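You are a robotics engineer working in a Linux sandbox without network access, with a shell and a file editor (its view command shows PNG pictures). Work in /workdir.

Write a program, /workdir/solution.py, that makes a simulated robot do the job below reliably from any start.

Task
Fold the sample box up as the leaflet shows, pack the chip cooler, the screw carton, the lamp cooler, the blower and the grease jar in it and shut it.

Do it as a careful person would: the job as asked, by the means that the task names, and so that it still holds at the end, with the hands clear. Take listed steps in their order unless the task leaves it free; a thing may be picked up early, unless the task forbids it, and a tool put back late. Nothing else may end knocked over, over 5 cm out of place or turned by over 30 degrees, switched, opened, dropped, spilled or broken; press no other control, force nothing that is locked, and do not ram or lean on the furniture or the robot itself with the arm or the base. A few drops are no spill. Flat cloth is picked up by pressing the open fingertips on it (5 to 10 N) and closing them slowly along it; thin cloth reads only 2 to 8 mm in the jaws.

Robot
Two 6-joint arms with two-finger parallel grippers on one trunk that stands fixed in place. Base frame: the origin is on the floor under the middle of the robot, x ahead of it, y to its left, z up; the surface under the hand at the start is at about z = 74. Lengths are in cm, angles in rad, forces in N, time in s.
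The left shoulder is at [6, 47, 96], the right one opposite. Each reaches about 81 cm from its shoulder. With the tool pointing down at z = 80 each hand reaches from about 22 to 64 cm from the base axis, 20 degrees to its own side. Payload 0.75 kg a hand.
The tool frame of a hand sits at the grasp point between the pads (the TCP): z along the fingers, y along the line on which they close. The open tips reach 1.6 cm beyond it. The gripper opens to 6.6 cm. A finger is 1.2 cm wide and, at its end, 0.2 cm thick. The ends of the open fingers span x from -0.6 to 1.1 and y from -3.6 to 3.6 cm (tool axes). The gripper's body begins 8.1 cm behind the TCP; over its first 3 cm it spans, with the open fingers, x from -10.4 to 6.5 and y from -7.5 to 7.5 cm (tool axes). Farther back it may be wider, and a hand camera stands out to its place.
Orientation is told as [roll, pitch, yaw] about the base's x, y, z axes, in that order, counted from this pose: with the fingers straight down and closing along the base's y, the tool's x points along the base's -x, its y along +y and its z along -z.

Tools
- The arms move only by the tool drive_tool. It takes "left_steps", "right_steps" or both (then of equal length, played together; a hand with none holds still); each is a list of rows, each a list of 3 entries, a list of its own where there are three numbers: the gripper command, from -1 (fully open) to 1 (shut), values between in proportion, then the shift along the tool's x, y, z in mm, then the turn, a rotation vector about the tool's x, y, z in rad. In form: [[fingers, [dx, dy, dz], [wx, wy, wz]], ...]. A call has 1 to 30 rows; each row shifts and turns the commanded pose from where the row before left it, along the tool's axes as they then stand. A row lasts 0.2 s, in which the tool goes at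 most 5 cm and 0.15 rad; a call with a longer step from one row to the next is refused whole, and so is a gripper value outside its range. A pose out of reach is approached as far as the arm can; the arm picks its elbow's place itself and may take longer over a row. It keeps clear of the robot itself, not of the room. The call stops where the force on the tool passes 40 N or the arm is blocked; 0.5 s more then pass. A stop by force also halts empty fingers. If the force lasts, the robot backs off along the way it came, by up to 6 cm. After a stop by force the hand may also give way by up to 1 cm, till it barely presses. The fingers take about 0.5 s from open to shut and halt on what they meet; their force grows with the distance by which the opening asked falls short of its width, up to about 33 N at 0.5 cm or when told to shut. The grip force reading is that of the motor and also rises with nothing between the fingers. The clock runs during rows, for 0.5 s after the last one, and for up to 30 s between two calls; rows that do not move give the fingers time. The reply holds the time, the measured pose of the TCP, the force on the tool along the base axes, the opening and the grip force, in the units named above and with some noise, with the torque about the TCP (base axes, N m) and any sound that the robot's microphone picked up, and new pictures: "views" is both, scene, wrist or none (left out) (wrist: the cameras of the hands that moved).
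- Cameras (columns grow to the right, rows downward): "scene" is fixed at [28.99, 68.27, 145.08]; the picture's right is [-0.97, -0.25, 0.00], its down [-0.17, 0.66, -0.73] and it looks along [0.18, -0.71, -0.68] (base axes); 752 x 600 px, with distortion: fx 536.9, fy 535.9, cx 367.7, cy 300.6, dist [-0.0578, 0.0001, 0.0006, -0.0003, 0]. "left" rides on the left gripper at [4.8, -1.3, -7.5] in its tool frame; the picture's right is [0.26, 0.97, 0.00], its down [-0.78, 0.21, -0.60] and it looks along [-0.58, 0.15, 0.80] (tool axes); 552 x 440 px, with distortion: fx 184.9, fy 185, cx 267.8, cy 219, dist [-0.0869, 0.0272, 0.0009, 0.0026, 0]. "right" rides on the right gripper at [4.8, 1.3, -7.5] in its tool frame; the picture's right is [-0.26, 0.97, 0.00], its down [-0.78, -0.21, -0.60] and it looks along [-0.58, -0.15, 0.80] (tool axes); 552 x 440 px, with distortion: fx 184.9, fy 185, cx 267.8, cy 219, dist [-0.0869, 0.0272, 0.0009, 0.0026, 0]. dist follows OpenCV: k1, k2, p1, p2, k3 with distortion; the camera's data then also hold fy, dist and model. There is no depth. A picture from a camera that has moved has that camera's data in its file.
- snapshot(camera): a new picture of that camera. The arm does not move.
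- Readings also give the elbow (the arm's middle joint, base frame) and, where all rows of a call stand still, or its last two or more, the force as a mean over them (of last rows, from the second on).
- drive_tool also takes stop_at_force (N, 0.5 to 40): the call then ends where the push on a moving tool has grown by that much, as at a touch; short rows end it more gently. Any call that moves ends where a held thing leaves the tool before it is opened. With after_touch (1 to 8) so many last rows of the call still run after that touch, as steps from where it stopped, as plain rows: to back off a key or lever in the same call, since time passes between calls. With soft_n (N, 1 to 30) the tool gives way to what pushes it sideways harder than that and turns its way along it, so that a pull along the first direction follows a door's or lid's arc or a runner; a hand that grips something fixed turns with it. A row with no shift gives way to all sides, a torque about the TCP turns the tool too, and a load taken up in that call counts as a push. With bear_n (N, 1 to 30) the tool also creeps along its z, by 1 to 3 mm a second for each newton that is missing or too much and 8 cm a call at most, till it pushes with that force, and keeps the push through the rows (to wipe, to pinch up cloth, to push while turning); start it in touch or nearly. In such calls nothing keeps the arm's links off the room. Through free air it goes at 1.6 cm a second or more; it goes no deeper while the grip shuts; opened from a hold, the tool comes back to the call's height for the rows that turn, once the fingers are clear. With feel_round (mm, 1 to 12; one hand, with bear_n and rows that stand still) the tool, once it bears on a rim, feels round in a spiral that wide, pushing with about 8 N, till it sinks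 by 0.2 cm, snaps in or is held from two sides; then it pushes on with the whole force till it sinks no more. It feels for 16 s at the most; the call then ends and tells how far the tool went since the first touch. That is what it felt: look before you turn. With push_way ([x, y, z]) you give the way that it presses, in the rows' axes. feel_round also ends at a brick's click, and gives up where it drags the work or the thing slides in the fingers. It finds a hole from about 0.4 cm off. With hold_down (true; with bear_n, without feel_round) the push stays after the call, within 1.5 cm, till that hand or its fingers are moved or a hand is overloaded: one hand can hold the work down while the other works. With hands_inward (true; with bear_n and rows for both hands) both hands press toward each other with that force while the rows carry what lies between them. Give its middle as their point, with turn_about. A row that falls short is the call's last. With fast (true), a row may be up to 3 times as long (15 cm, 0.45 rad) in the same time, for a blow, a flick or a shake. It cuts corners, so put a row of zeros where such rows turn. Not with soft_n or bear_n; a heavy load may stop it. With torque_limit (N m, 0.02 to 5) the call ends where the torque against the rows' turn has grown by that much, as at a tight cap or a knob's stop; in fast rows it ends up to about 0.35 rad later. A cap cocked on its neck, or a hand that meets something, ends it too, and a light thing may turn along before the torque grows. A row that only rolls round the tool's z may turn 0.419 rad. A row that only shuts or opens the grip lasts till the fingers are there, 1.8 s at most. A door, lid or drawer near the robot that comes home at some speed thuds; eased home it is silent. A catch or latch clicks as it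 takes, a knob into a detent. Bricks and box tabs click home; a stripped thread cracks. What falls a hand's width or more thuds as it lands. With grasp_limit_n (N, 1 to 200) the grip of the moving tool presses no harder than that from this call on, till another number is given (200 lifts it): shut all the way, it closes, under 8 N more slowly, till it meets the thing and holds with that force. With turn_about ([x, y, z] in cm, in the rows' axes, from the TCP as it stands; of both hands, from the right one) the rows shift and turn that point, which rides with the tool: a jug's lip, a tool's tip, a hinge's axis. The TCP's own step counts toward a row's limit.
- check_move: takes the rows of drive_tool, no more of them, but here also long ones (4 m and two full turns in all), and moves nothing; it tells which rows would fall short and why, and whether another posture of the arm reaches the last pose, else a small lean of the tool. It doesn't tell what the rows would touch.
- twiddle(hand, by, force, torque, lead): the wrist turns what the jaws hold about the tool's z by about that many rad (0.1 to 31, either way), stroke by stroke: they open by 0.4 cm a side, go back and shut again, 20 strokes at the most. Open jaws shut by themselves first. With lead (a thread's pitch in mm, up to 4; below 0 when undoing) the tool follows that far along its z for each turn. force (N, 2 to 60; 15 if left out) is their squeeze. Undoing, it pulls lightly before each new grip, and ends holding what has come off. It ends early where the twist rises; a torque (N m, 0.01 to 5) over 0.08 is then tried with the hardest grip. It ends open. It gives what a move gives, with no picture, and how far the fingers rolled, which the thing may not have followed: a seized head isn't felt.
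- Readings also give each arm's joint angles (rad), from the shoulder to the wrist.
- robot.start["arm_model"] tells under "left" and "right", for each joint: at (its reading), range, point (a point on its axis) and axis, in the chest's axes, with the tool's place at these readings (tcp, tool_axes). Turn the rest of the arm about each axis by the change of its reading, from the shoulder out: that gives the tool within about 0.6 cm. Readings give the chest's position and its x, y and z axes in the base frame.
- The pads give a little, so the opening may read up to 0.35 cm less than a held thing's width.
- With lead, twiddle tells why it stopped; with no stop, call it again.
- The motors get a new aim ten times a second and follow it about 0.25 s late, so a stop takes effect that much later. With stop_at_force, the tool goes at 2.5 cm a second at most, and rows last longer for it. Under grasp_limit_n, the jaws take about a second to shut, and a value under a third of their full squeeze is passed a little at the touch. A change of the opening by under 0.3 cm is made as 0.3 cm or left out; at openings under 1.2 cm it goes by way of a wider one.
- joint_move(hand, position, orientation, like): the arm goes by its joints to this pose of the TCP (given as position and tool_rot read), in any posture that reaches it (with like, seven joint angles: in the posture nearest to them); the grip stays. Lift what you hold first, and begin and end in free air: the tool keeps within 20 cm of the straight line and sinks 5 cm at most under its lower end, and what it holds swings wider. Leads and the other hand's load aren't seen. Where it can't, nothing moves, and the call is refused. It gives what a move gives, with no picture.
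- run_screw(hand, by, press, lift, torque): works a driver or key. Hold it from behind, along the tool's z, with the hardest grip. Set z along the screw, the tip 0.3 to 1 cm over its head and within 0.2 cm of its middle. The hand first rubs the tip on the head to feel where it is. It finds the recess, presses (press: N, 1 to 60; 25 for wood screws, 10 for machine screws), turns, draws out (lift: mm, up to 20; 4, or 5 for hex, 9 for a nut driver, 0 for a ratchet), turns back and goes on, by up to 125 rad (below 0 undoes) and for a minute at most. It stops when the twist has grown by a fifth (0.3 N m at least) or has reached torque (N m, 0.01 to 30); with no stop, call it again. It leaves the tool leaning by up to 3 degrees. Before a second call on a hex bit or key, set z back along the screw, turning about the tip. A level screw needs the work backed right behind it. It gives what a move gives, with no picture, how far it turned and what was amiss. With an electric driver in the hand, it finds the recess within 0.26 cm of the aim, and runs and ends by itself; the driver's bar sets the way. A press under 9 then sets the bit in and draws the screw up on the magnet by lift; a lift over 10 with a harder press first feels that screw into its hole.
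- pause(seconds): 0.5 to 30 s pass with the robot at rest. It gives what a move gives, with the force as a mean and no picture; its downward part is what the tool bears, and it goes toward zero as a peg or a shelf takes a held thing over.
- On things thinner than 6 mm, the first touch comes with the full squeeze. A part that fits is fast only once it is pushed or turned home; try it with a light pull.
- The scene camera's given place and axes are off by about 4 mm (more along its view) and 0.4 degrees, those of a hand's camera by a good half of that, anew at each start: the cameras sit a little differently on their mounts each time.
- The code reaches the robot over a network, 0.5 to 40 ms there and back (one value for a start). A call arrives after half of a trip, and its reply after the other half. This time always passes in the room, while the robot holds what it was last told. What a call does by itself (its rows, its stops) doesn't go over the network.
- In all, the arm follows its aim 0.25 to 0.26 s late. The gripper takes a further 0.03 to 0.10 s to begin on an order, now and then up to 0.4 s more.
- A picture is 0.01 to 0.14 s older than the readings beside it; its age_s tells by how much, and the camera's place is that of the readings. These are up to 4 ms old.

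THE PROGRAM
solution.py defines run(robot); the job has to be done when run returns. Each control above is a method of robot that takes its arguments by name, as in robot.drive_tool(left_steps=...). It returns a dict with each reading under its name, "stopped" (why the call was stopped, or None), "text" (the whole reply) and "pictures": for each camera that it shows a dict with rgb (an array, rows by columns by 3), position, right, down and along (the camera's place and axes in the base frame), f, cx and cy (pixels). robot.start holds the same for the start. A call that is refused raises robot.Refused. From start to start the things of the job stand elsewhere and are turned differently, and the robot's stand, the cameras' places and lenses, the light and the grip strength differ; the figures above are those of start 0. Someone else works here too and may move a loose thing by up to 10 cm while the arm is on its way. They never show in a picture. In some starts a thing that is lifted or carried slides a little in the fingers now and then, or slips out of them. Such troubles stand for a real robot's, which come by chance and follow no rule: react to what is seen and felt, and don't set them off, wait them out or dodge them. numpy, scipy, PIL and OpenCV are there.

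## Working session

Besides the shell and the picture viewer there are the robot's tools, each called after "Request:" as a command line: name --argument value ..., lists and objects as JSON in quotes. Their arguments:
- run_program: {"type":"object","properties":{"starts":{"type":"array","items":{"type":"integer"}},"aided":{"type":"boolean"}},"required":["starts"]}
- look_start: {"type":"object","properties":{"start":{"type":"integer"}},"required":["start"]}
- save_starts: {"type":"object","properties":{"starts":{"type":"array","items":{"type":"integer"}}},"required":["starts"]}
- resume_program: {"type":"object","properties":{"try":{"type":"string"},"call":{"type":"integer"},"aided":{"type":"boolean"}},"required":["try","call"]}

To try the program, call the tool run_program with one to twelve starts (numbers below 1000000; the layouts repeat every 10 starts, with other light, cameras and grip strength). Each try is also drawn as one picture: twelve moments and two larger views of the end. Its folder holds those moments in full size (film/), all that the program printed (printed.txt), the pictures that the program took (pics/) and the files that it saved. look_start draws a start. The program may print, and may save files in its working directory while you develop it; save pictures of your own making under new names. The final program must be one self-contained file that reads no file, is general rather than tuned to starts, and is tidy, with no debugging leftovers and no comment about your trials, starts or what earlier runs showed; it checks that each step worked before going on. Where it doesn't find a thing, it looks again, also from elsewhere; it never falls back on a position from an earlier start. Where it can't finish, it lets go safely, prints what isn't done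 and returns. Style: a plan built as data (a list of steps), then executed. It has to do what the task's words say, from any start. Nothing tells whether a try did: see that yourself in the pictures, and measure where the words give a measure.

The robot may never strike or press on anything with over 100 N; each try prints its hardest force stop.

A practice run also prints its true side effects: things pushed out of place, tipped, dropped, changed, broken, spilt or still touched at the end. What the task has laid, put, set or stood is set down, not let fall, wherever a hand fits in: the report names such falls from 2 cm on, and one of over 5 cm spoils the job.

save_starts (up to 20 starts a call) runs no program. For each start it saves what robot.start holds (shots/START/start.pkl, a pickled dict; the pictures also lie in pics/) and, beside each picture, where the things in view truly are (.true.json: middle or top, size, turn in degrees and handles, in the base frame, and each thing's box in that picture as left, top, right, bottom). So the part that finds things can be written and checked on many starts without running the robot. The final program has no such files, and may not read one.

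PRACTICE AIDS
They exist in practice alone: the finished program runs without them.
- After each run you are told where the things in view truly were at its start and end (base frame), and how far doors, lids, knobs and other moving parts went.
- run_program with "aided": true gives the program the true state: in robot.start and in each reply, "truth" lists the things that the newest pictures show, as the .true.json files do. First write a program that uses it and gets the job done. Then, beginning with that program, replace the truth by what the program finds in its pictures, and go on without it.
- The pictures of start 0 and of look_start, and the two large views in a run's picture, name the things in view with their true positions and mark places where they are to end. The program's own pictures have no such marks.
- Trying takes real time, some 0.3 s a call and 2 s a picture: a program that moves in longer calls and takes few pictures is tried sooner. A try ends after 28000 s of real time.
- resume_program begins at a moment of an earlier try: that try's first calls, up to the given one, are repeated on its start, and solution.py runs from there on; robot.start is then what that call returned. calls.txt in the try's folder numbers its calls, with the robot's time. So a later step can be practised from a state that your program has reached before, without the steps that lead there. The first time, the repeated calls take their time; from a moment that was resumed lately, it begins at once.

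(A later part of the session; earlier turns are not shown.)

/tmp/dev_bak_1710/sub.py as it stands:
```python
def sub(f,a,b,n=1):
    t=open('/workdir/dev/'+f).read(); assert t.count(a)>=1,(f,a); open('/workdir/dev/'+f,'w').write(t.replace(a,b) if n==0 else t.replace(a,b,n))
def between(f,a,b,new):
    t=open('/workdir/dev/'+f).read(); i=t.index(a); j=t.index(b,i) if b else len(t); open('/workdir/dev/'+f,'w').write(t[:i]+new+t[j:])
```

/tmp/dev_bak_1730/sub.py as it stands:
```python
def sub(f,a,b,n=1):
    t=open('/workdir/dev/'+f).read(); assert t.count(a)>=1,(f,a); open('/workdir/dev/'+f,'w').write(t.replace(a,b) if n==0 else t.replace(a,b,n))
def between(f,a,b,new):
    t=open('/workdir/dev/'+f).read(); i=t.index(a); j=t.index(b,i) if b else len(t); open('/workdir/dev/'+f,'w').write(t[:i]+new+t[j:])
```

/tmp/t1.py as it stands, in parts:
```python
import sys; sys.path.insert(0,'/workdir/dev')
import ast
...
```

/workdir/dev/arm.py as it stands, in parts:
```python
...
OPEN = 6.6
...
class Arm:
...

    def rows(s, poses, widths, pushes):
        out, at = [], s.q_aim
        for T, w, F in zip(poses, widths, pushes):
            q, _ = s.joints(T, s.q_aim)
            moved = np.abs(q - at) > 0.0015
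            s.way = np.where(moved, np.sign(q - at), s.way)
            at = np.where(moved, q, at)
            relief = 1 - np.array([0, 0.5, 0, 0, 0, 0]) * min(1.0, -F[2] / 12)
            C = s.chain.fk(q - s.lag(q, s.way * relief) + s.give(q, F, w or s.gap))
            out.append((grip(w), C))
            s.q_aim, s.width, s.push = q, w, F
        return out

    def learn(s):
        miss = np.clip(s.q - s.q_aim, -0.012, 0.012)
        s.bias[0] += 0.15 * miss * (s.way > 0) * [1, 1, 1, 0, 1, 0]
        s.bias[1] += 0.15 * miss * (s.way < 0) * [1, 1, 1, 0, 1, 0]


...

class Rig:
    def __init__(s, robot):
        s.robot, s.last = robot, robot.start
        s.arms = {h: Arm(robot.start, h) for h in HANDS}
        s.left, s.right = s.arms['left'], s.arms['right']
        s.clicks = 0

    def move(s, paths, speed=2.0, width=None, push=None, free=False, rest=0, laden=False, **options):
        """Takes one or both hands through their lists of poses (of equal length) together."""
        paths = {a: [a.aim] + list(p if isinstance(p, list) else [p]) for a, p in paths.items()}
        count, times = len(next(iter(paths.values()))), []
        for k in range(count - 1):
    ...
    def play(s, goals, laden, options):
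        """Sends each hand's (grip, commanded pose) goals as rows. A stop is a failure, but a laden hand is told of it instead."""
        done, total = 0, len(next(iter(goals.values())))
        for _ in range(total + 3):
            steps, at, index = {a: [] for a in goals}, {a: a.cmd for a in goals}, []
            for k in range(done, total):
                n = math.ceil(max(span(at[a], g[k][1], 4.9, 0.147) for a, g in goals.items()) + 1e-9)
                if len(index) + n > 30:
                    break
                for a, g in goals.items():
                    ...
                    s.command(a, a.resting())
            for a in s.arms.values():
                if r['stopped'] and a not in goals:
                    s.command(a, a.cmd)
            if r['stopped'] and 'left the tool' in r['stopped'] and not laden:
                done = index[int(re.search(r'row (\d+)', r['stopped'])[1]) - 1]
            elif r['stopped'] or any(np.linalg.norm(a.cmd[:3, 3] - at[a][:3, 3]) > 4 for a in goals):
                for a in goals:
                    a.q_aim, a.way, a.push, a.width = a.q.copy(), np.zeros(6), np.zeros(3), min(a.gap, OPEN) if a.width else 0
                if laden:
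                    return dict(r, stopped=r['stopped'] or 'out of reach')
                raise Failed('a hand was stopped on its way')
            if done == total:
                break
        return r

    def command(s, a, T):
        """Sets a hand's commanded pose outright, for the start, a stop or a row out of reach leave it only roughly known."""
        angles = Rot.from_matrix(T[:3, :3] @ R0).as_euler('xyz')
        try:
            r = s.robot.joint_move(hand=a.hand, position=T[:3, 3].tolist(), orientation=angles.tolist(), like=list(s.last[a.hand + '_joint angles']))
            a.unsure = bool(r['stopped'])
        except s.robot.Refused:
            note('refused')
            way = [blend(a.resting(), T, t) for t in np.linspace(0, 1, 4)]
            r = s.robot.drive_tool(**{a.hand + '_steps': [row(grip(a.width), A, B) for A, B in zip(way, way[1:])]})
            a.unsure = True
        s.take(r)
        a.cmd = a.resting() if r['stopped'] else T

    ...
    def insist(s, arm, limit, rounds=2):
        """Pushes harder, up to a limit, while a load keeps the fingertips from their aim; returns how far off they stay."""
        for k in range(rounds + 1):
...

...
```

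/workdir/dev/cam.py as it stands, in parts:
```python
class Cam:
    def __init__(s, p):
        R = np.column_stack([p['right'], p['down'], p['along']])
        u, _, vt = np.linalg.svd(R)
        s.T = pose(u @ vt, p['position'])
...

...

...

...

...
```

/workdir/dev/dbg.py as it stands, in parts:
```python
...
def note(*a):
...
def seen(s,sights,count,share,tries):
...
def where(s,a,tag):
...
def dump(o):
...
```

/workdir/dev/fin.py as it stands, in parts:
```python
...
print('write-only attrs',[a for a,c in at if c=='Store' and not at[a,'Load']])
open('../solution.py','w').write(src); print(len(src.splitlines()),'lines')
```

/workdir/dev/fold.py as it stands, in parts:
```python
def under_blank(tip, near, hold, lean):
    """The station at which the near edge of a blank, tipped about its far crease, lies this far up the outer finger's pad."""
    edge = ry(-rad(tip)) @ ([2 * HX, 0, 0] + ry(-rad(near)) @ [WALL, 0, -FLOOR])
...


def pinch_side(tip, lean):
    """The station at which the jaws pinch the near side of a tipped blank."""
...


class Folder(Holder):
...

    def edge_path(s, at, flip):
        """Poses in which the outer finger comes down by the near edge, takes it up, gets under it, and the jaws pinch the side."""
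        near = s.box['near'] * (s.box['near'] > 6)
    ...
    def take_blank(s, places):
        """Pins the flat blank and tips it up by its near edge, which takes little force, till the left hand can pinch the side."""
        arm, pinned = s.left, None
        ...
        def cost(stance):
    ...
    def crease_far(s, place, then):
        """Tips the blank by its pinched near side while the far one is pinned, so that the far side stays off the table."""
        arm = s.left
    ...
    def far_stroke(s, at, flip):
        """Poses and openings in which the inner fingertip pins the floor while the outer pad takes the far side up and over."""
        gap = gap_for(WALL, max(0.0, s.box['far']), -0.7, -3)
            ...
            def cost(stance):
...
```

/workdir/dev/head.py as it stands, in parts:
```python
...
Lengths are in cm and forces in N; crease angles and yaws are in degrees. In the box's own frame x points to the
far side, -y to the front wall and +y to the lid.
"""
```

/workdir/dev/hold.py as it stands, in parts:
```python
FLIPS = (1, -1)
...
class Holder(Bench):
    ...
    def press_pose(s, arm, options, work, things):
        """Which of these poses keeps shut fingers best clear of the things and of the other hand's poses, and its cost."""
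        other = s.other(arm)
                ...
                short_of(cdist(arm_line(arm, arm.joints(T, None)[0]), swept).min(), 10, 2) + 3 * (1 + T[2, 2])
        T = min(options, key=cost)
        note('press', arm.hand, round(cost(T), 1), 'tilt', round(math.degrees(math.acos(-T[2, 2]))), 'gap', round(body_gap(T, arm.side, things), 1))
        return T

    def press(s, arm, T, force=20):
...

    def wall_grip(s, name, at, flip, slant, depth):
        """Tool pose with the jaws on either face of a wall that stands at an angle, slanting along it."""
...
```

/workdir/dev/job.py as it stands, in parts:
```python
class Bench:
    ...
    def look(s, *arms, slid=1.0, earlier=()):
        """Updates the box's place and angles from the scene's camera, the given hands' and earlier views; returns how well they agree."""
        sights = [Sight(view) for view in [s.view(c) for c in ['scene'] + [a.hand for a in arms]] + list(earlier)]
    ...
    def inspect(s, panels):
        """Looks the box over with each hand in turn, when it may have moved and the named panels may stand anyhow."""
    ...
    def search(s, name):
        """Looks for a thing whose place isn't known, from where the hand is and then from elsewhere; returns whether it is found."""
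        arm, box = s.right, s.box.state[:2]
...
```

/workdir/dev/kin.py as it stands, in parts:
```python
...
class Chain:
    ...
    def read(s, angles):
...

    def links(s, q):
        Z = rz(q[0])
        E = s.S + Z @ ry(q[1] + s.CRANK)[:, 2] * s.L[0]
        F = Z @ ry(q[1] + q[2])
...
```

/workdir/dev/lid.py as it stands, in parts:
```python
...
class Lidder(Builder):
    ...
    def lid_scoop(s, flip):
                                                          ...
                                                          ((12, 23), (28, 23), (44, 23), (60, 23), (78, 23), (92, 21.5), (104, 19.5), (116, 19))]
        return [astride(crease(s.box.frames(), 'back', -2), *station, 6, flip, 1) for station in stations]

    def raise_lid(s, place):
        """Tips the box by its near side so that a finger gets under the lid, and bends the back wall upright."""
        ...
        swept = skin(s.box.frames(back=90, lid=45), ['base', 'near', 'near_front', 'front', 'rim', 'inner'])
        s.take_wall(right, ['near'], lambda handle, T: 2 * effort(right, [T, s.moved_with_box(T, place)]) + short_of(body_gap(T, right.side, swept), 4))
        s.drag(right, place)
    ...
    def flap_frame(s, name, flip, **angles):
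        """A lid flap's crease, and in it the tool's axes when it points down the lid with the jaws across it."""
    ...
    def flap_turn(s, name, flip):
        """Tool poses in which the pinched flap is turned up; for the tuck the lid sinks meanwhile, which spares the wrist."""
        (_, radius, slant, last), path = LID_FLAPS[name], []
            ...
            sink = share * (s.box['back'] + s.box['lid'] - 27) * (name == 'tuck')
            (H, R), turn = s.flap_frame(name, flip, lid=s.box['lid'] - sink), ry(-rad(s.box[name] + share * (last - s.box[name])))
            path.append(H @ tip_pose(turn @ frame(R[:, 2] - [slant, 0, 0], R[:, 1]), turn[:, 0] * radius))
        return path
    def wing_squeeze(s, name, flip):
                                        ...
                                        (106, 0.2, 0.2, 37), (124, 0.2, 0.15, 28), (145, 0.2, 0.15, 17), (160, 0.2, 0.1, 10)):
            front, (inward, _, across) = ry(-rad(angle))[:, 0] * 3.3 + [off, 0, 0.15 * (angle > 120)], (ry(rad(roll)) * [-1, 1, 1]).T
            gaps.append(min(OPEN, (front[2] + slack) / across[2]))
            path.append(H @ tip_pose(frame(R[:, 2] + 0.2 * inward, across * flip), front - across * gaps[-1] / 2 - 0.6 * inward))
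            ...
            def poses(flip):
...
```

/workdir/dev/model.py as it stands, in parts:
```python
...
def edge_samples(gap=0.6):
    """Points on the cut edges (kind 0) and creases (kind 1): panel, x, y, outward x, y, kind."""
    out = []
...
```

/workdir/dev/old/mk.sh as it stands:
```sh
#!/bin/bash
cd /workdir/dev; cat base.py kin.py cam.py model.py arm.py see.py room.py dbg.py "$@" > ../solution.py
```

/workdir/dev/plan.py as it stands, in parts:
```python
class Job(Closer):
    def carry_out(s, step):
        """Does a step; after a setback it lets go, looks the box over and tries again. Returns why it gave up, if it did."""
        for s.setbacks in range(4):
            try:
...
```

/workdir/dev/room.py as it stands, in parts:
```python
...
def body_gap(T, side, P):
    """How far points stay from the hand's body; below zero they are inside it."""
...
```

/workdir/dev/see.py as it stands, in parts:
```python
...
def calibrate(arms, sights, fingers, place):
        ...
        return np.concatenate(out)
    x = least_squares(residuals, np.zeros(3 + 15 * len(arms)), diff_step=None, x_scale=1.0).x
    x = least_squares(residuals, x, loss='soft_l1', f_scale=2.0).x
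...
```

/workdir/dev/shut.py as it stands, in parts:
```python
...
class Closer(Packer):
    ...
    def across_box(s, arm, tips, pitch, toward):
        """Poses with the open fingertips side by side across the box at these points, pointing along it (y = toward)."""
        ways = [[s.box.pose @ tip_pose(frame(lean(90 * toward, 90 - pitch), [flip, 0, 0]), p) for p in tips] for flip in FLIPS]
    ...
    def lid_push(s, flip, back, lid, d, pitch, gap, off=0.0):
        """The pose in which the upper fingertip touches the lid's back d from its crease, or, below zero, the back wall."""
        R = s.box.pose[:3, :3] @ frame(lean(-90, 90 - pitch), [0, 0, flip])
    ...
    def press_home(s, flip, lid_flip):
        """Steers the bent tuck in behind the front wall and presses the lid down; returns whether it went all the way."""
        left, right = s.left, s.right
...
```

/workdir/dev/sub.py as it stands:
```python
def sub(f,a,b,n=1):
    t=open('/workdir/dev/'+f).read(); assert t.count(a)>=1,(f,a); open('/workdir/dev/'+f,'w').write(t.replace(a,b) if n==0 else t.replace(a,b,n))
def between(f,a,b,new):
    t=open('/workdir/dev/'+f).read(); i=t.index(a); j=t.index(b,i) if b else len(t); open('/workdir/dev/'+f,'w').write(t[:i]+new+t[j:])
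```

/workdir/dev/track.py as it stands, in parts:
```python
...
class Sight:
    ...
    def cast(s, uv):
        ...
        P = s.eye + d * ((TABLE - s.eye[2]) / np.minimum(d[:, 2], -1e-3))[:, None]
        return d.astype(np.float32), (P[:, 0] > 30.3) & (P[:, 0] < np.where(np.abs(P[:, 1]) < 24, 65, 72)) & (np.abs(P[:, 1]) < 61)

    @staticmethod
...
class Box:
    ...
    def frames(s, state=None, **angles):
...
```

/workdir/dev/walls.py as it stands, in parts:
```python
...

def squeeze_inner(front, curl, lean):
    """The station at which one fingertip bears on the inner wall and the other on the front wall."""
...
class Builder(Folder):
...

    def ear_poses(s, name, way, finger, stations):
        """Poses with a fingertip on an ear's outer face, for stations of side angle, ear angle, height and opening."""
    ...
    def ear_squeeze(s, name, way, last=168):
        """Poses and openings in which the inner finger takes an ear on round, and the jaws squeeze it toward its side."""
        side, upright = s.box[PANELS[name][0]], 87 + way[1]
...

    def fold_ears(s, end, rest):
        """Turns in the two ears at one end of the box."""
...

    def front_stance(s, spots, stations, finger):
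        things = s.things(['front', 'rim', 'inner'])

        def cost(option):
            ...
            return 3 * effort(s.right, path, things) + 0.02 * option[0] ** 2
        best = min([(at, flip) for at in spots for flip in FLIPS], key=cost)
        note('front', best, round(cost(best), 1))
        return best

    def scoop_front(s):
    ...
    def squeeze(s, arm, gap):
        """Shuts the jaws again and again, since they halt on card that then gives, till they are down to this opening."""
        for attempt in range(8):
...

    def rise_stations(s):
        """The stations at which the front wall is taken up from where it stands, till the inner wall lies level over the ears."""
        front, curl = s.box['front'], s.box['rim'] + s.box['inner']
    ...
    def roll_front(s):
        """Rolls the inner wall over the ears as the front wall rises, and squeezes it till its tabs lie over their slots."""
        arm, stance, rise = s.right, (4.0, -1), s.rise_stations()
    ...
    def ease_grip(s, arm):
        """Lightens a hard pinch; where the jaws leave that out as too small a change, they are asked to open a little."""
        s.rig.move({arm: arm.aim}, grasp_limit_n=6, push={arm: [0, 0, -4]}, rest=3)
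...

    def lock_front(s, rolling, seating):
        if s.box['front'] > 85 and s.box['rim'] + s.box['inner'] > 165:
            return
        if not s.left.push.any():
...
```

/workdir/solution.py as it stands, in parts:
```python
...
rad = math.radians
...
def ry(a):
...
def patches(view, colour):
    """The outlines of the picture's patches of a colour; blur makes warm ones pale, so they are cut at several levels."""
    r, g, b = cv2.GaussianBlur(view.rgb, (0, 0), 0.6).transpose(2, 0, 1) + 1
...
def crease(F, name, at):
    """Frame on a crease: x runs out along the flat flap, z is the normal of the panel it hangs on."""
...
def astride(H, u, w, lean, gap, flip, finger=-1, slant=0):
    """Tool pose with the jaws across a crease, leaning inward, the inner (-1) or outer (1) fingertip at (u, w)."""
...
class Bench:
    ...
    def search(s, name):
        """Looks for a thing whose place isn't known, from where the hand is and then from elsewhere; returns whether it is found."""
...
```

```bash
cd /workdir/dev; cat > /tmp/t2.py <<'EOF'
import sys,ast; sys.path.insert(0,'/workdir/dev')
from sub import *
def rename(f,fn,a,b):
    p='/workdir/dev/'+f; t=open(p).read(); L=t.split('\n'); pos=[]
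    for n in ast.walk(ast.parse(t)):
        if isinstance(n,ast.FunctionDef) and n.name==fn:
            assert not any((isinstance(x,ast.Name) and x.id==b) or (isinstance(x,ast.arg) and x.arg==b) for x in ast.walk(n)),(fn,b)
            pos+=[(x.lineno,x.col_offset) for x in ast.walk(n) if (isinstance(x,ast.Name) and x.id==a) or (isinstance(x,ast.arg) and x.arg==a)]
    assert pos,(f,fn)
    for l,c in sorted(set(pos),reverse=True):
        assert L[l-1][c:c+len(a)]==a
        L[l-1]=L[l-1][:c]+b+L[l-1][c+len(a):]
    open(p,'w').write('\n'.join(L))
rename('goods.py','prism','outline','foot'); rename('goods.py','patches','outline','contour')
rename('room.py','short_of','unit','scale'); rename('room.py','astride','lean','tilt')
rename('hold.py','gap_for','lean','tilt'); rename('hold.py','wall_grip','lean','tilt')
for fn in ('under_blank','pinch_side','edge_path'): rename('fold.py',fn,'lean','tilt')
for fn in ('ear_poses','fold_ears'): rename('walls.py',fn,'tilt','slant')
for fn in ('squeeze_inner','ear_poses','fold_ears','rise_stations'): rename('walls.py',fn,'lean','tilt')
rename('arm.py','rows','moved','turning'); rename('lid.py','raise_lid','grip','held')
D=[('arm.py',"Sends each hand's (grip, commanded pose) goals as rows. A stop is a failure, but a laden hand is told of it instead.","Sends each hand's (grip, commanded pose) goals as rows. A stop raises Failed unless a hand is laden."),
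('arm.py',"Sets a hand's commanded pose outright, for the start, a stop or a row out of reach leave it only roughly known.","Sets a hand's commanded pose outright: at the start and after a stop it is only roughly known."),
('arm.py',"Pushes harder, up to a limit, while a load keeps the fingertips from their aim; returns how far off they stay.","Pushes harder, up to a limit, while a load keeps the fingertips from their aim; returns what is left."),
('goods.py',"The outlines of the picture's patches of a colour; blur makes warm ones pale, so they are cut at several levels.","The contours of the patches of a colour; blur makes colours pale, so they are cut at several levels."),
('job.py',"Updates the box's place and angles from the scene's camera, the given hands' and earlier views; returns how well they agree.","Updates the box from the scene's camera, the given hands' and earlier views; returns how well they agree."),
('job.py',"Looks for a thing whose place isn't known, from where the hand is and then from elsewhere; returns whether it is found.","Looks for a thing whose place isn't known, from here and then from elsewhere; returns whether it is found."),
('hold.py',"Which of these poses keeps shut fingers best clear of the things and of the other hand's poses, and its cost.","Which of these poses keeps shut fingers best clear of the things and of the other hand's poses."),
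('fold.py',"The station at which the near edge of a blank, tipped about its far crease, lies this far up the outer finger's pad.","The station at which the near edge of a blank, tipped about its far crease, lies this far up the outer pad."),
('fold.py',"Poses in which the outer finger comes down by the near edge, takes it up, gets under it, and the jaws pinch the side.","Poses in which the outer finger comes down by the near edge, takes it up and gets under it for a pinch."),
('fold.py',"Pins the flat blank and tips it up by its near edge, which takes little force, till the left hand can pinch the side.","Pins the flat blank and tips it up by its near edge till the left hand can pinch the side."),
('fold.py',"Tips the blank by its pinched near side while the far one is pinned, so that the far side stays off the table.","Tips the blank by its near side while the far one is pinned, so that the far side stays off the table."),
('fold.py',"Poses and openings in which the inner fingertip pins the floor while the outer pad takes the far side up and over.","Poses and openings in which the inner fingertip pins the floor while the outer pad takes the far side up."),
('walls.py',"Poses and openings in which the inner finger takes an ear on round, and the jaws squeeze it toward its side.","Poses and openings in which the inner finger takes an ear on round and squeezes it toward its side."),
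('walls.py',"Shuts the jaws again and again, since they halt on card that then gives, till they are down to this opening.","Shuts the jaws again and again, since they halt on card that then gives, down to this opening."),
('walls.py',"The stations at which the front wall is taken up from where it stands, till the inner wall lies level over the ears.","The stations at which the front wall is taken up, till the inner wall lies level over the ears."),
('walls.py',"Rolls the inner wall over the ears as the front wall rises, and squeezes it till its tabs lie over their slots.","Stands the front wall up, rolls the inner wall over the ears and squeezes its tabs over their slots."),
('walls.py',"Lightens a hard pinch; where the jaws leave that out as too small a change, they are asked to open a little.","Lightens a hard pinch; where the jaws leave that out as too small a change, they are opened a little."),
('lid.py',"Tool poses in which the pinched flap is turned up; for the tuck the lid sinks meanwhile, which spares the wrist.","Tool poses that turn the pinched flap up; for the tuck the lid sinks meanwhile, which spares the wrist."),
('shut.py',"Poses with the open fingertips side by side across the box at these points, pointing along it (y = toward).","Poses with the open fingertips side by side at these points, pointing along the box (y = toward)."),
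('shut.py',"The pose in which the upper fingertip touches the lid's back d from its crease, or, below zero, the back wall.","The pose in which the upper fingertip touches the lid d from its crease, or, below zero, the back wall."),
('shut.py',"Steers the bent tuck in behind the front wall and presses the lid down; returns whether it went all the way.","Steers the bent tuck in behind the front wall and presses the lid down; returns whether it went home."),
('plan.py',"Does a step; after a setback it lets go, looks the box over and tries again. Returns why it gave up, if it did.","Does a step; after a setback it lets go, looks and tries again. Returns why it gave up, if it did.")]
for f,a,b in D: sub(f,a,b)
sub('cam.py',"class Cam:\n",'class Cam:\n    """A pinhole camera with lens distortion, at pose T."""\n\n')
sub('arm.py',"class Rig:\n",'class Rig:\n    """Both arms, and the calls to the robot that move them."""\n\n')
sub('kin.py',"    def links(s, q):\n",'    def links(s, q):\n        """Elbow, wrist, tool pose and the six joint axes."""\n')
sub('arm.py',"    def rows(s, poses, widths, pushes):\n",'    def rows(s, poses, widths, pushes):\n        """The grip commands and commanded poses that give these true poses, openings and pushes."""\n')
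sub('arm.py',"    def learn(s):\n",'    def learn(s):\n        """Corrects the sag and friction model by what a move through free air fell short."""\n')
sub('walls.py',"    def front_stance(s, spots, stations, finger):\n",'    def front_stance(s, spots, stations, finger):\n        """Where along the front crease, and which way round, the right hand goes through the stations most easily."""\n')
sub('walls.py',"    def lock_front(s, rolling, seating):\n",'    def lock_front(s, rolling, seating):\n        """Rolls the front wall over and locks it, with the box at these two places."""\n')
sub('plan.py',"class Job(Closer):\n",'class Job(Closer):\n    """The whole job, step by step."""\n\n')
sub('hold.py',"        T = min(options, key=cost)\n        note('press', arm.hand, round(cost(T), 1), 'tilt', round(math.degrees(math.acos(-T[2, 2]))), 'gap', round(body_gap(T, arm.side, things), 1))\n        return T\n","        return min(options, key=cost)\n")
sub('walls.py',"        best = min([(at, flip) for at in spots for flip in FLIPS], key=cost)\n        note('front', best, round(cost(best), 1))\n        return best\n","        return min([(at, flip) for at in spots for flip in FLIPS], key=cost)\n")
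sub('see.py',"np.zeros(3 + 15 * len(arms)), diff_step=None, x_scale=1.0).x","np.zeros(3 + 15 * len(arms))).x")
sub('model.py','"""Points on the cut edges (kind 0) and creases (kind 1): panel, x, y, outward x, y, kind."""','"""Points on the panels\' edges: panel, x, y, outward x, y, and the panel beyond (-1 at a cut edge)."""')
sub('head.py',"far side, -y to the front wall and +y to the lid.\n","far side, -y to the front wall and +y to the lid. A station is a place of the hand across a crease: how far out and\nhow high a fingertip is, how far the hand tilts inward, and the opening.\n")
EOF
python3 /tmp/t2.py; ./fin.py; python3 /tmp/t1.py; grep -n "lean=\|tilt=\|slant=" ../solution.py; python3 -c "
import scipy, inspect; from scipy.optimize import least_squares; print(scipy.__version__, inspect.signature(least_squares))"
```

```text
write-only attrs []
2179 lines
['panel_points', 'run', '__init__', 'pix', '__init__', '__init__', 'residuals', '__init__']
1042:def astride(H, u, w, tilt, gap, flip, finger=-1, slant=0):
1.16.1 (fun, x0, jac='2-point', bounds=(-inf, inf), method='trf', ftol=1e-08, xtol=1e-08, gtol=1e-08, x_scale=None, loss='linear', f_scale=1.0, diff_step=None, tr_solver=None, tr_options=None, jac_sparsity=None, max_nfev=None, verbose=0, args=(), kwargs=None, callback=None, workers=None)
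```

```bash
cd /workdir/dev; cat > fmt.py <<'EOF'
"""s -> self, and wrapping of long lines"""
import ast,io,tokenize,heapq
W=120
def selfify(src):
    L=src.split('\n'); pos=[]
    for c in ast.parse(src).body:
        if isinstance(c,ast.ClassDef):
            pos+=[(x.lineno,x.col_offset) for x in ast.walk(c) if (isinstance(x,ast.Name) and x.id=='s') or (isinstance(x,ast.arg) and x.arg=='s')]
    for l,c in sorted(set(pos),reverse=True):
        assert L[l-1][c]=='s'; L[l-1]=L[l-1][:c]+'self'+L[l-1][c+1:]
    return '\n'.join(L)
def logical(src):
    cur=[];depth=0
    for t in tokenize.generate_tokens(io.StringIO(src).readline):
        if t.type==tokenize.NEWLINE:
            yield cur; cur=[]
        elif t.type not in (tokenize.NL,tokenize.INDENT,tokenize.DEDENT,tokenize.COMMENT,tokenize.ENDMARKER): cur.append(t)
def pieces(toks,L):
    out=[];i=0
    while i<len(toks):
        t=toks[i];text=t.string;end=t.end
        if t.type==tokenize.FSTRING_START:
            j=i
            while toks[j].type!=tokenize.FSTRING_END: j+=1
            end=toks[j].end;text=L[t.start[0]-1][t.start[1]:end[1]];i=j
        sp=bool(out) and (last[0]!=t.start[0] and out[-1][0] not in '([{' and text not in ')]}' or last[0]==t.start[0] and last[1]<t.start[1])
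        out.append((text,sp));last=end;i+=1
    return out
def layout(P,ind,head):
    n=len(P);q=[(0,0,ind,(),0,'')];seen=set();k=0
    comp=[False]*n;st=[]
    for i,(t,_) in enumerate(P):
        if t in '([{' and len(t)==1: st.append(i)
        elif t in ')]}' and len(t)==1: st.pop()
        elif t=='for' and st: comp[st[-1]]=True
    def pen(i,stack):
        a,(b,sp)=P[i-1][0],P[i];d=len(stack)
        if not d or b in (')',']','}',','): return None
        if stack[-1][1]=='T': return None
        if a in ('(','[','{'): return 14*d+16 if stack[-1][1]=='C' else None
        if b=='for': return 14*d-4
        if a==',': return 14*d+(stack[-1][1]=='L')*5
        if b=='if': return 14*d+(0 if stack[-1][1] in 'GI' else 6)
        if b in('else','and','or'): return 14*d+3
        if b in('+','-') and sp and P[i+1][1]: return 14*d+5
        if b in('*','@','&','/') and sp and P[i+1][1]: return 14*d+14
        return None
    while q:
        cost,i,col,stack,_,text=heapq.heappop(q)
        if i==n: return cost,' '*ind+text
        if (i,col,stack) in seen: continue
        seen.add((i,col,stack))
        t,sp=P[i];opts=[(0,col+sp,' '*sp,stack)]
        p=pen(i,stack) if i else None
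        if p is not None:
            if P[i-1][0] in('(','[','{'):
                c=(len(text.split('\n')[-1])-len(text.split('\n')[-1].lstrip()) if '\n' in text else ind)+(8 if head else 4)
                opts.append((30+p,c,'\n'+' '*c,stack[:-1]+((c,stack[-1][1]),)))
            else:
                c=stack[-1][0]
                opts.append((30+p+max(0,c-ind-45)*0.7,c,'\n'+' '*c,stack))
        for p,c,glue,s in opts:
            e=c+len(t)
            if e>W: continue
            if t in('(','[','{'):
                call=i>0 and not sp and (P[i-1][0][-1].isalnum() or P[i-1][0][-1] in '_)]')
                s=s+((e,'G' if comp[i] else 'C' if call and t=='(' else 'L'),)
            elif t in(')',']','}'): s=s[:-1]
            elif t=='for' and s: s=s[:-1]+((s[-1][0],'T'),)
            elif t=='in' and s and s[-1][1]=='T': s=s[:-1]+((s[-1][0],'I'),)
            k+=1;heapq.heappush(q,(cost+p+(0.002*(W-col)**2 if '\n' in glue else 0),i+1,e,s,k,text+glue+t))
    return 1e9,None
def variants(P):
    yield 0,P
    d=0;at=None;T=[t for t,_ in P]
    if T[0] in('return','if','elif','while'): at=1
    elif T[0]=='for': at=T.index('in')+1
    elif T[0]!='def':
        for i,t in enumerate(T):
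            d+=(t in('(','[','{'))-(t in(')',']','}'))
            if not d and t in('=','+=','-='): at=i+1
    if at:
        e=len(P)-(T[-1]==':')
        yield 6,P[:at]+[('(',True),(P[at][0],False)]+P[at+1:e]+[(')',False)]+P[e:]
def wrap(src,orig):
    L=src.split('\n');O=orig.split('\n');edits=[]
    for toks in logical(src):
        a,b=toks[0].start[0]-1,toks[-1].end[0]
        if len(toks)==1 and toks[0].type==tokenize.STRING:
            if max(map(len,L[a:b]))>W: print('long docstring',L[a])
            continue
        if max(map(len,L[a:b]))<=W and (b-a==1 or L[a:b]==O[a:b] and '\\' not in ''.join(L[a:b])): continue
        P=pieces(toks,L);head=P[-1][0]==':'
        c,t=min(((p+c,t) for p,V in variants(P) for c,t in [layout(V,toks[0].start[1],head)]),key=lambda x:x[0])
        if t is None: print('cannot wrap',L[a]);continue
        edits.append((a,b,t))
    for a,b,t in edits[::-1]: L[a:b]=[t]
    return '\n'.join(L)
def tidy(src):
    named=selfify(src);out=wrap(named,src)
    assert ast.dump(ast.parse(named))==ast.dump(ast.parse(out))
    return out
EOF
python3 - <<'EOF'
import sys; sys.path.insert(0,'/workdir/dev')
from sub import *
sub('fin.py',"open('../solution.py','w').write(src);","import fmt; src=fmt.tidy(src)\nopen('../solution.py','w').write(src);")
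EOF
./fin.py; awk 'length>120' ../solution.py; python3 - <<'EOF'
import sys; sys.path.insert(0,'/workdir/dev')
import fmt
src=open('/workdir/solution.py').read(); L=src.split('\n'); n=0
for toks in fmt.logical(src):
    a,b=toks[0].start[0]-1,toks[-1].end[0]
    if b-a>2 and len(toks)>1 and toks[0].string not in('PANELS','PLAN','GOODS'): print('\n'.join(L[a:b])); n+=1
print(n)
EOF
```

```text
write-only attrs []
2262 lines
            goals[a] = a.rows([blend(p[k], p[k + 1], t) for k, t in times],
                              [w[k] + t * (w[k + 1] - w[k]) for k, t in times],
                              [a.push + t * (F - a.push) for t in shares])
    masks = {'black': dark, 'blue': [(b > 1.22 * g) & (b > r + 40)],
             'orange': [warmth > level for level in (0.04, 0.11, 0.18)],
             'tan': [warmth > 0.03, (warmth > 0.03) & (cv2.dilate(warmth, kernel, iterations=2) < 0.2)]}[colour]
    return np.array([[[-2.5, -7.5, -9.5], [2.0, 7.5, -7.0]],
                     [[2.0, -1.4 * side - 1, -9.0], [6.4, -1.4 * side + 1, -6.8]],
                     [[-11.5, -2.3, -12.5], [-2.0, 2.3, -8.5]],
                     [[-3.0, -3.2, -22.0], [3.0, 3.2, -9.5]]])
            return (strain(arm, T, things) + short_of(body_gap(T, arm.side, swept), 6, 1.5)
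                    + short_of(finger_gap(T, 0, things), 1.2, 0.7)
                    + short_of(cdist(arm_line(arm, arm.joints(T, None)[0]), swept).min(), 10, 2) + 3 * (1 + T[2, 2]))
        stations = [(28.5, 0.9, -45), (23, 0.9, -45)] + [(r * math.cos(rad(a)), r * math.sin(rad(a)), 0.37 * a - 50)
                                                         for a, r in ((12, 23), (28, 23), (44, 23), (60, 23), (78, 23),
                                                                      (92, 21.5), (104, 19.5), (116, 19))]
        for angle, off, slack, roll in ((self.box[name], 1.8, 1.4, 48), (self.box[name], 0.4, 1.4, 48),
                                        (82, 0.2, 1.1, 46), (96, 0.2, 0.5, 42), (106, 0.2, 0.2, 37),
                                        (124, 0.2, 0.15, 28), (145, 0.2, 0.15, 17), (160, 0.2, 0.1, 10)):
6
```

```bash
cd /workdir/dev; python3 - <<'EOF'
import sys; sys.path.insert(0,'/workdir/dev')
import fmt
src=open('/workdir/solution.py').read(); L=src.split('\n'); n=0
for toks in fmt.logical(src):
    a,b=toks[0].start[0]-1,toks[-1].end[0]
    if b-a==2 and len(toks)>1:
        n+=1
        if n%3==0: print('\n'.join(L[a:b]))
print(n)
EOF
```

```text
                    a.q_aim, a.way, a.push, a.width = (a.q.copy(), np.zeros(6), np.zeros(3), min(a.gap, OPEN) if a.width
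                                                       else 0)
        self.green = np.clip(((f[..., 1] - f[..., 0]) / (f[..., 1] + 10) - 0.12) / 0.12, 0,
                             1) * np.clip((f[..., 1] - 25) / 15, 0, 1)
        good = ((sample(view.green, uv + 3 * n) > 0.8) & (sample(view.card, inside) > 0.3)
                & (sample(view.light, uv - 2 * n) > 70))
    return xf(good_pose(place),
              np.vstack([prism(good.foot, 0.8, good.height), prism(good.foot[::3] / 2, good.height, good.height)]))
    return (np.array([x, y, floor((x, y)), yaw]),
            quality * (cv2.contourArea(contour) / cv2.contourArea(hull(contour))) ** 0.3)
    swept = np.vstack([np.vstack([xf(P, hand_points(other.side)), arm_line(other, other.joints(P, None)[0])])
                       for P in poses])
        return np.vstack([[[0, 0, 0]]] + box + [good_points(n, place) for n, place in self.goods.items()
                                                if n not in without])
        for p in rng.uniform([-12, 5 * arm.side - 13, 6, -180, 0, -180],
                             [12, 5 * arm.side + 13 + 8 * (arm.side > 0), 12, 180, 40, 180], (700, 6)):
        return any(min(body_gap(a.now, a.side, ray), finger_gap(a.now, a.gap, ray)) < 1
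                   for a in (self.left, self.right) if a is not view.arm)
        return [frame(lean(azimuth + turn, tilt), lean(azimuth + turn + roll, 90)) for tilt in tilts for turn in turns
                for roll in range(0, 360, step)]
        return [(n, at, flip, slant) for n in names if self.box[n] > 24 for at in (-4.5, -2, 0, 2, 4.5)
                for flip in FLIPS for slant in (-24, -12, 0, 12, 24)]
        stations = [under_blank(tip, near, max(least, hold), tilt) for tip, hold, tilt in
                    ((0, 0, -8), (5, 0.1, -17), (11, 0.3, -20), (14, 1.3, -22), (23, 2.6, -42))]
            stance = min(((at, flip) for at in ((-3, 0, 3, 6), (-1.5, 1.5, 4.5))[(attempt + self.setbacks) % 2]
                          for flip in FLIPS), key=cost)
            self.rig.move({arm: [blend(*path[5:7], t) for t in (0, 0, 0.3, 0.6, 1, 1)]}, width=np.linspace(5.5, 0, 6),
                          grasp_limit_n=200, rest=2)
        return [astride(crease(self.box.frames(), 'far', at), u, 0.1, p, g, flip)
                for u, p, g in stations], [g for u, p, g in stations]
        stations = [(side, angle, 2.8, gap)
                    for angle, gap in ((25, 5), (50, 6), (75, OPEN), (100, OPEN), (120, 5.6), (145, 3.8))]
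            ways[name] = min(((flip, tilt, slant) for flip in FLIPS for tilt in (-5, 0, 4, 8)
                              for slant in (30, 37, 44)), key=cost)
            self.rig.move({arm: self.front_path(*stance, [pinch_inner(20, 25)] * 4, 1)}, width=np.linspace(4.5, 0, 4),
                          grasp_limit_n=200, rest=1)
        return [(*on_inner(*a[:4]), -50, a[4])
                for a in pushes] + [squeeze_inner(*a) for a in ((88, 60, -52), (89, 78, -46), (90, 92, -38))]
        return min((self.box.pose @ tip_pose(frame(lean(0, slant), [flip, 0, 0]), [x, 0.5 - HY, WALL + 0.5])
                    for x in (-8, -6.5) for slant in (4, 12, 20, 28) for flip in FLIPS), key=cost)
            self.rig.move({right: self.tipped(held, 13 + 2 * attempt), left: path[0]}, speed=1.0,
                          push={right: [0, 0, 0]}, rest=1)
            path.append(H @ tip_pose(frame(R[:, 2] + 0.2 * inward, across * flip),
                                     front - across * gaps[-1] / 2 - 0.6 * inward))
SLOTS = {'chip cooler': (-5.0, -2.6), 'screw carton': (-5.0, 3.9), 'lamp cooler': (5.3, -2.9), 'blower': (5.3, 3.9),
         'grease jar': (0.3, 0.4)}
            return strain(arm, T, near) + strain(arm,
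                                                 raised(T, CARRY)) + short_of(finger_gap(T, opening, near), 0.9, 0.3)
            self.go(arm, moved(backed(good_pose(first) @ G, 7), aside), width=min(OPEN, width + 2), rest=1,
                    grasp_limit_n=200)
        self.rig.move({self.left: [self.lid_push(flip, *station) for station in stations]},
                      width=[station[4] for station in stations], speed=speed, rest=2)
        path, gaps = zip(*[self.tuck_push(flip, lid, *station)
                           for station in ((tuck, 1.0), (tuck, 0), (max(tuck, 75), 0), (92, 0), (108, 0))])
        self.rig.move({right: backed(right.aim, 6), left: self.lid_push(lid_flip, 89, 88, 4.5, 62, 5.3)},
                      push={right: [0, 0, 0]}, speed=1.5, rest=2)
84
```

```bash
cd /workdir/dev; python3 - <<'EOF'
import sys; sys.path.insert(0,'/workdir/dev')
from sub import *
sub('fmt.py',"        yield 6,P[:at]","        yield -13.5,P[:at]")
sub('fmt.py',"if b in('else','and','or'): return 14*d+3","if b in('else','and','or'): return 14*d+(9 if b=='else' else 3)")
sub('fmt.py',"and P[i+1][1]: return 14*d+14","and P[i+1][1]: return 14*d+9")
sub('fmt.py',"        c,t=min(((p+c,t) for p,V in variants(P) for c,t in [layout(V,toks[0].start[1],head)]),key=lambda x:x[0])",
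"        c,t=min(((p+c+(1e5 if p and t and '\\n' not in t else 0),t) for p,V in variants(P) for c,t in [layout(V,toks[0].start[1],head)]),key=lambda x:x[0])")
EOF
./fin.py; python3 - <<'EOF'
import sys,re; sys.path.insert(0,'/workdir/dev')
import fmt
src=open('/workdir/solution.py').read(); L=src.split('\n'); n=0
for toks in fmt.logical(src):
    a,b=toks[0].start[0]-1,toks[-1].end[0]
    if b-a>=2 and len(toks)>1 and re.search(r'(= |return |if |in )\(',L[a]) and L[b-1].rstrip(':').endswith(')'):
        n+=1
        print('\n'.join(L[a:b]))
print(n)
EOF
```

```text
write-only attrs []
2262 lines
        return (E, W, pose(R, W + R[:, 2] * self.L[2]),
                np.array([[0, 0, 1], Z[:, 1], Z[:, 1], F[:, 2], G[:, 1], R[:, 2]]))
                    a.q_aim, a.way, a.push, a.width = (a.q.copy(), np.zeros(6), np.zeros(3), min(a.gap, OPEN)
                                                       if a.width else 0)
        self.green = (np.clip(((f[..., 1] - f[..., 0]) / (f[..., 1] + 10) - 0.12) / 0.12, 0, 1)
                      * np.clip((f[..., 1] - 25) / 15, 0, 1))
        good = ((sample(view.green, uv + 3 * n) > 0.8) & (sample(view.card, inside) > 0.3)
                & (sample(view.light, uv - 2 * n) > 70))
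        crest = ((thin > 0.08) & (view.light > 50) & (view.white < 220)
                 & (thin >= 0.9 * cv2.dilate(thin, np.ones((3, 3), np.uint8))))
        return (d.astype(np.float32), (P[:, 0] > 30.3) & (P[:, 0] < np.where(np.abs(P[:, 1]) < 24, 65, 72))
                & (np.abs(P[:, 1]) < 61))
    return (np.array([x, y, floor((x, y)), yaw]),
            quality * (cv2.contourArea(contour) / cv2.contourArea(hull(contour))) ** 0.3)
    return (short_of(body_gap(T, arm.side, swept), 5, 1.5)
            + short_of(cdist(arm_line(arm, arm.joints(T, None)[0]), swept).min(), 10, 2))
            return (strain(arm, T, things) + short_of(body_gap(T, arm.side, swept), 6, 1.5)
                    + short_of(finger_gap(T, 0, things), 1.2, 0.7)
                    + short_of(cdist(arm_line(arm, arm.joints(T, None)[0]), swept).min(), 10, 2) + 3 * (1 + T[2, 2]))
            return (strain(arm, T, things) + crowding(arm, T, other, [other.aim]) + 0.02 * handle[1] ** 2
                    + (handle[3] / 30) ** 2 + cost(handle, T))
        stations = ([(WALL + 0.8, -FLOOR, -8, OPEN)] + stations
                    + [pinch_side(24, -42), pinch_side(12, -28), pinch_side(0, -15)])
            stance = min(((at, flip) for at in ((-3, 0, 3, 6), (-1.5, 1.5, 4.5))[(attempt + self.setbacks) % 2]
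                          for flip in FLIPS), key=cost)
            self.rig.move({arm: [blend(*path[5:7], t) for t in (0, 0, 0.3, 0.6, 1, 1)]}, width=np.linspace(5.5, 0, 6),
                          grasp_limit_n=200, rest=2)
        stations = ([(-0.9, -3, OPEN), (-0.7, -3, gap)] + [(-0.5, -3, share * gap) for share in (0.85, 0.6, 0.3)]
                    + [(-0.35, 0, 0.5), (-0.35, 30, 0.5)])
        return ([astride(crease(self.box.frames(), 'far', at), u, 0.1, p, g, flip) for u, p, g in stations],
                [g for u, p, g in stations])
                return (2 * effort(arm, poses, things) + 0.01 * stance[0] ** 2
                        + 0.03 * abs(arm.joints(poses[0], None)[0][5] - arm.q[5]))
                return (3 * effort(arm, poses, self.things([name])) + (way[1] / 4) ** 2
                        + 0.1 * abs(arm.joints(poses[0], None)[0][5] - arm.q[5]))
            ways[name] = min(((flip, tilt, slant) for flip in FLIPS for tilt in (-5, 0, 4, 8)
                              for slant in (30, 37, 44)), key=cost)
        pushes = ((front, 45, 1.3, 1.2, 0), (front, 45, 1.3, 0.2, 0), (50, 48, 1.2, 0.2, 0), (70, 50, 1.4, 0.2, 3),
                  (84, 54, 2.4, 0.2, 4.4))
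        return ([(*on_inner(*a[:4]), -50, a[4]) for a in pushes]
                + [squeeze_inner(*a) for a in ((88, 60, -52), (89, 78, -46), (90, 92, -38))])
        for name, angle in (('front', 89.5), ('rim', 80), ('inner', 99.5), ('near', 89), ('far', 89),
                            ('near_front', 89.6), ('far_front', 89.6)):
            (H, R), turn = (self.flap_frame(name, flip, lid=self.box['lid'] - sink),
                            ry(-rad(self.box[name] + share * (last - self.box[name]))))
        for angle, off, slack, roll in ((self.box[name], 1.8, 1.4, 48), (self.box[name], 0.4, 1.4, 48),
                                        (82, 0.2, 1.1, 46), (96, 0.2, 0.5, 42), (106, 0.2, 0.2, 37),
                                        (124, 0.2, 0.15, 28), (145, 0.2, 0.15, 17), (160, 0.2, 0.1, 10)):
            front, (inward, _, across) = (ry(-rad(angle))[:, 0] * 3.3 + [off, 0, 0.15 * (angle > 120)],
                                          (ry(rad(roll)) * [-1, 1, 1]).T)
            return (strain(arm, T, near) + strain(arm, raised(T, CARRY))
                    + short_of(finger_gap(T, opening, near), 0.9, 0.3))
        for poses, speed in (([raised(arm.aim, CARRY)], 1.5), ([raised(T, CARRY)], 2.0), ([raised(T, 1.0)], 1.2),
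                             ([raised(T, -0.1)], 0.4)):
26
```

```bash
cd /workdir/dev; python3 - <<'EOF'
import sys; sys.path.insert(0,'/workdir/dev')
from sub import *
sub('arm.py',"                    a.q_aim, a.way, a.push, a.width = a.q.copy(), np.zeros(6), np.zeros(3), min(a.gap, OPEN) if a.width else 0\n",
"                    a.q_aim, a.way, a.push = a.q.copy(), np.zeros(6), np.zeros(3)\n                    a.width = min(a.gap, OPEN) if a.width else 0\n")
sub('track.py',"        return d.astype(np.float32), (P[:, 0] > 30.3) & (P[:, 0] < np.where(np.abs(P[:, 1]) < 24, 65, 72)) & (np.abs(P[:, 1]) < 61)\n",
"        x, aside = P[:, 0], np.abs(P[:, 1])\n        return d.astype(np.float32), (x > 30.3) & (x < np.where(aside < 24, 65, 72)) & (aside < 61)\n")
sub('lid.py',"            (H, R), turn = s.flap_frame(name, flip, lid=s.box['lid'] - sink), ry(-rad(s.box[name] + share * (last - s.box[name])))\n",
"            H, R = s.flap_frame(name, flip, lid=s.box['lid'] - sink)\n            turn = ry(-rad(s.box[name] + share * (last - s.box[name])))\n")
sub('lid.py',"            front, (inward, _, across) = ry(-rad(angle))[:, 0] * 3.3 + [off, 0, 0.15 * (angle > 120)], (ry(rad(roll)) * [-1, 1, 1]).T\n",
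"            front = ry(-rad(angle))[:, 0] * 3.3 + [off, 0, 0.15 * (angle > 120)]\n            inward, _, across = (ry(rad(roll)) * [-1, 1, 1]).T\n")
between('lid.py',"        stations = [(28.5, 0.9, -45)","        return [astride(crease(s.box.frames(), 'back'",
"""        arc = (12, 23), (28, 23), (44, 23), (60, 23), (78, 23), (92, 21.5), (104, 19.5), (116, 19)
        stations = [(28.5, 0.9, -45), (23, 0.9, -45)]
        stations += [(r * math.cos(rad(a)), r * math.sin(rad(a)), 0.37 * a - 50) for a, r in arc]
""")
EOF
./fin.py; awk 'length>120' ../solution.py; python3 -c "
import sys; sys.path.insert(0,'/workdir'); import solution; print(len(solution.PLAN))"; rm -rf /workdir/__pycache__; md5sum ../solution.py; cp ../solution.py /tmp/final_v1.py
```

```text
write-only attrs []
2262 lines
23
21fab256509f268f9226e0d1b16332ed  ../solution.py
```

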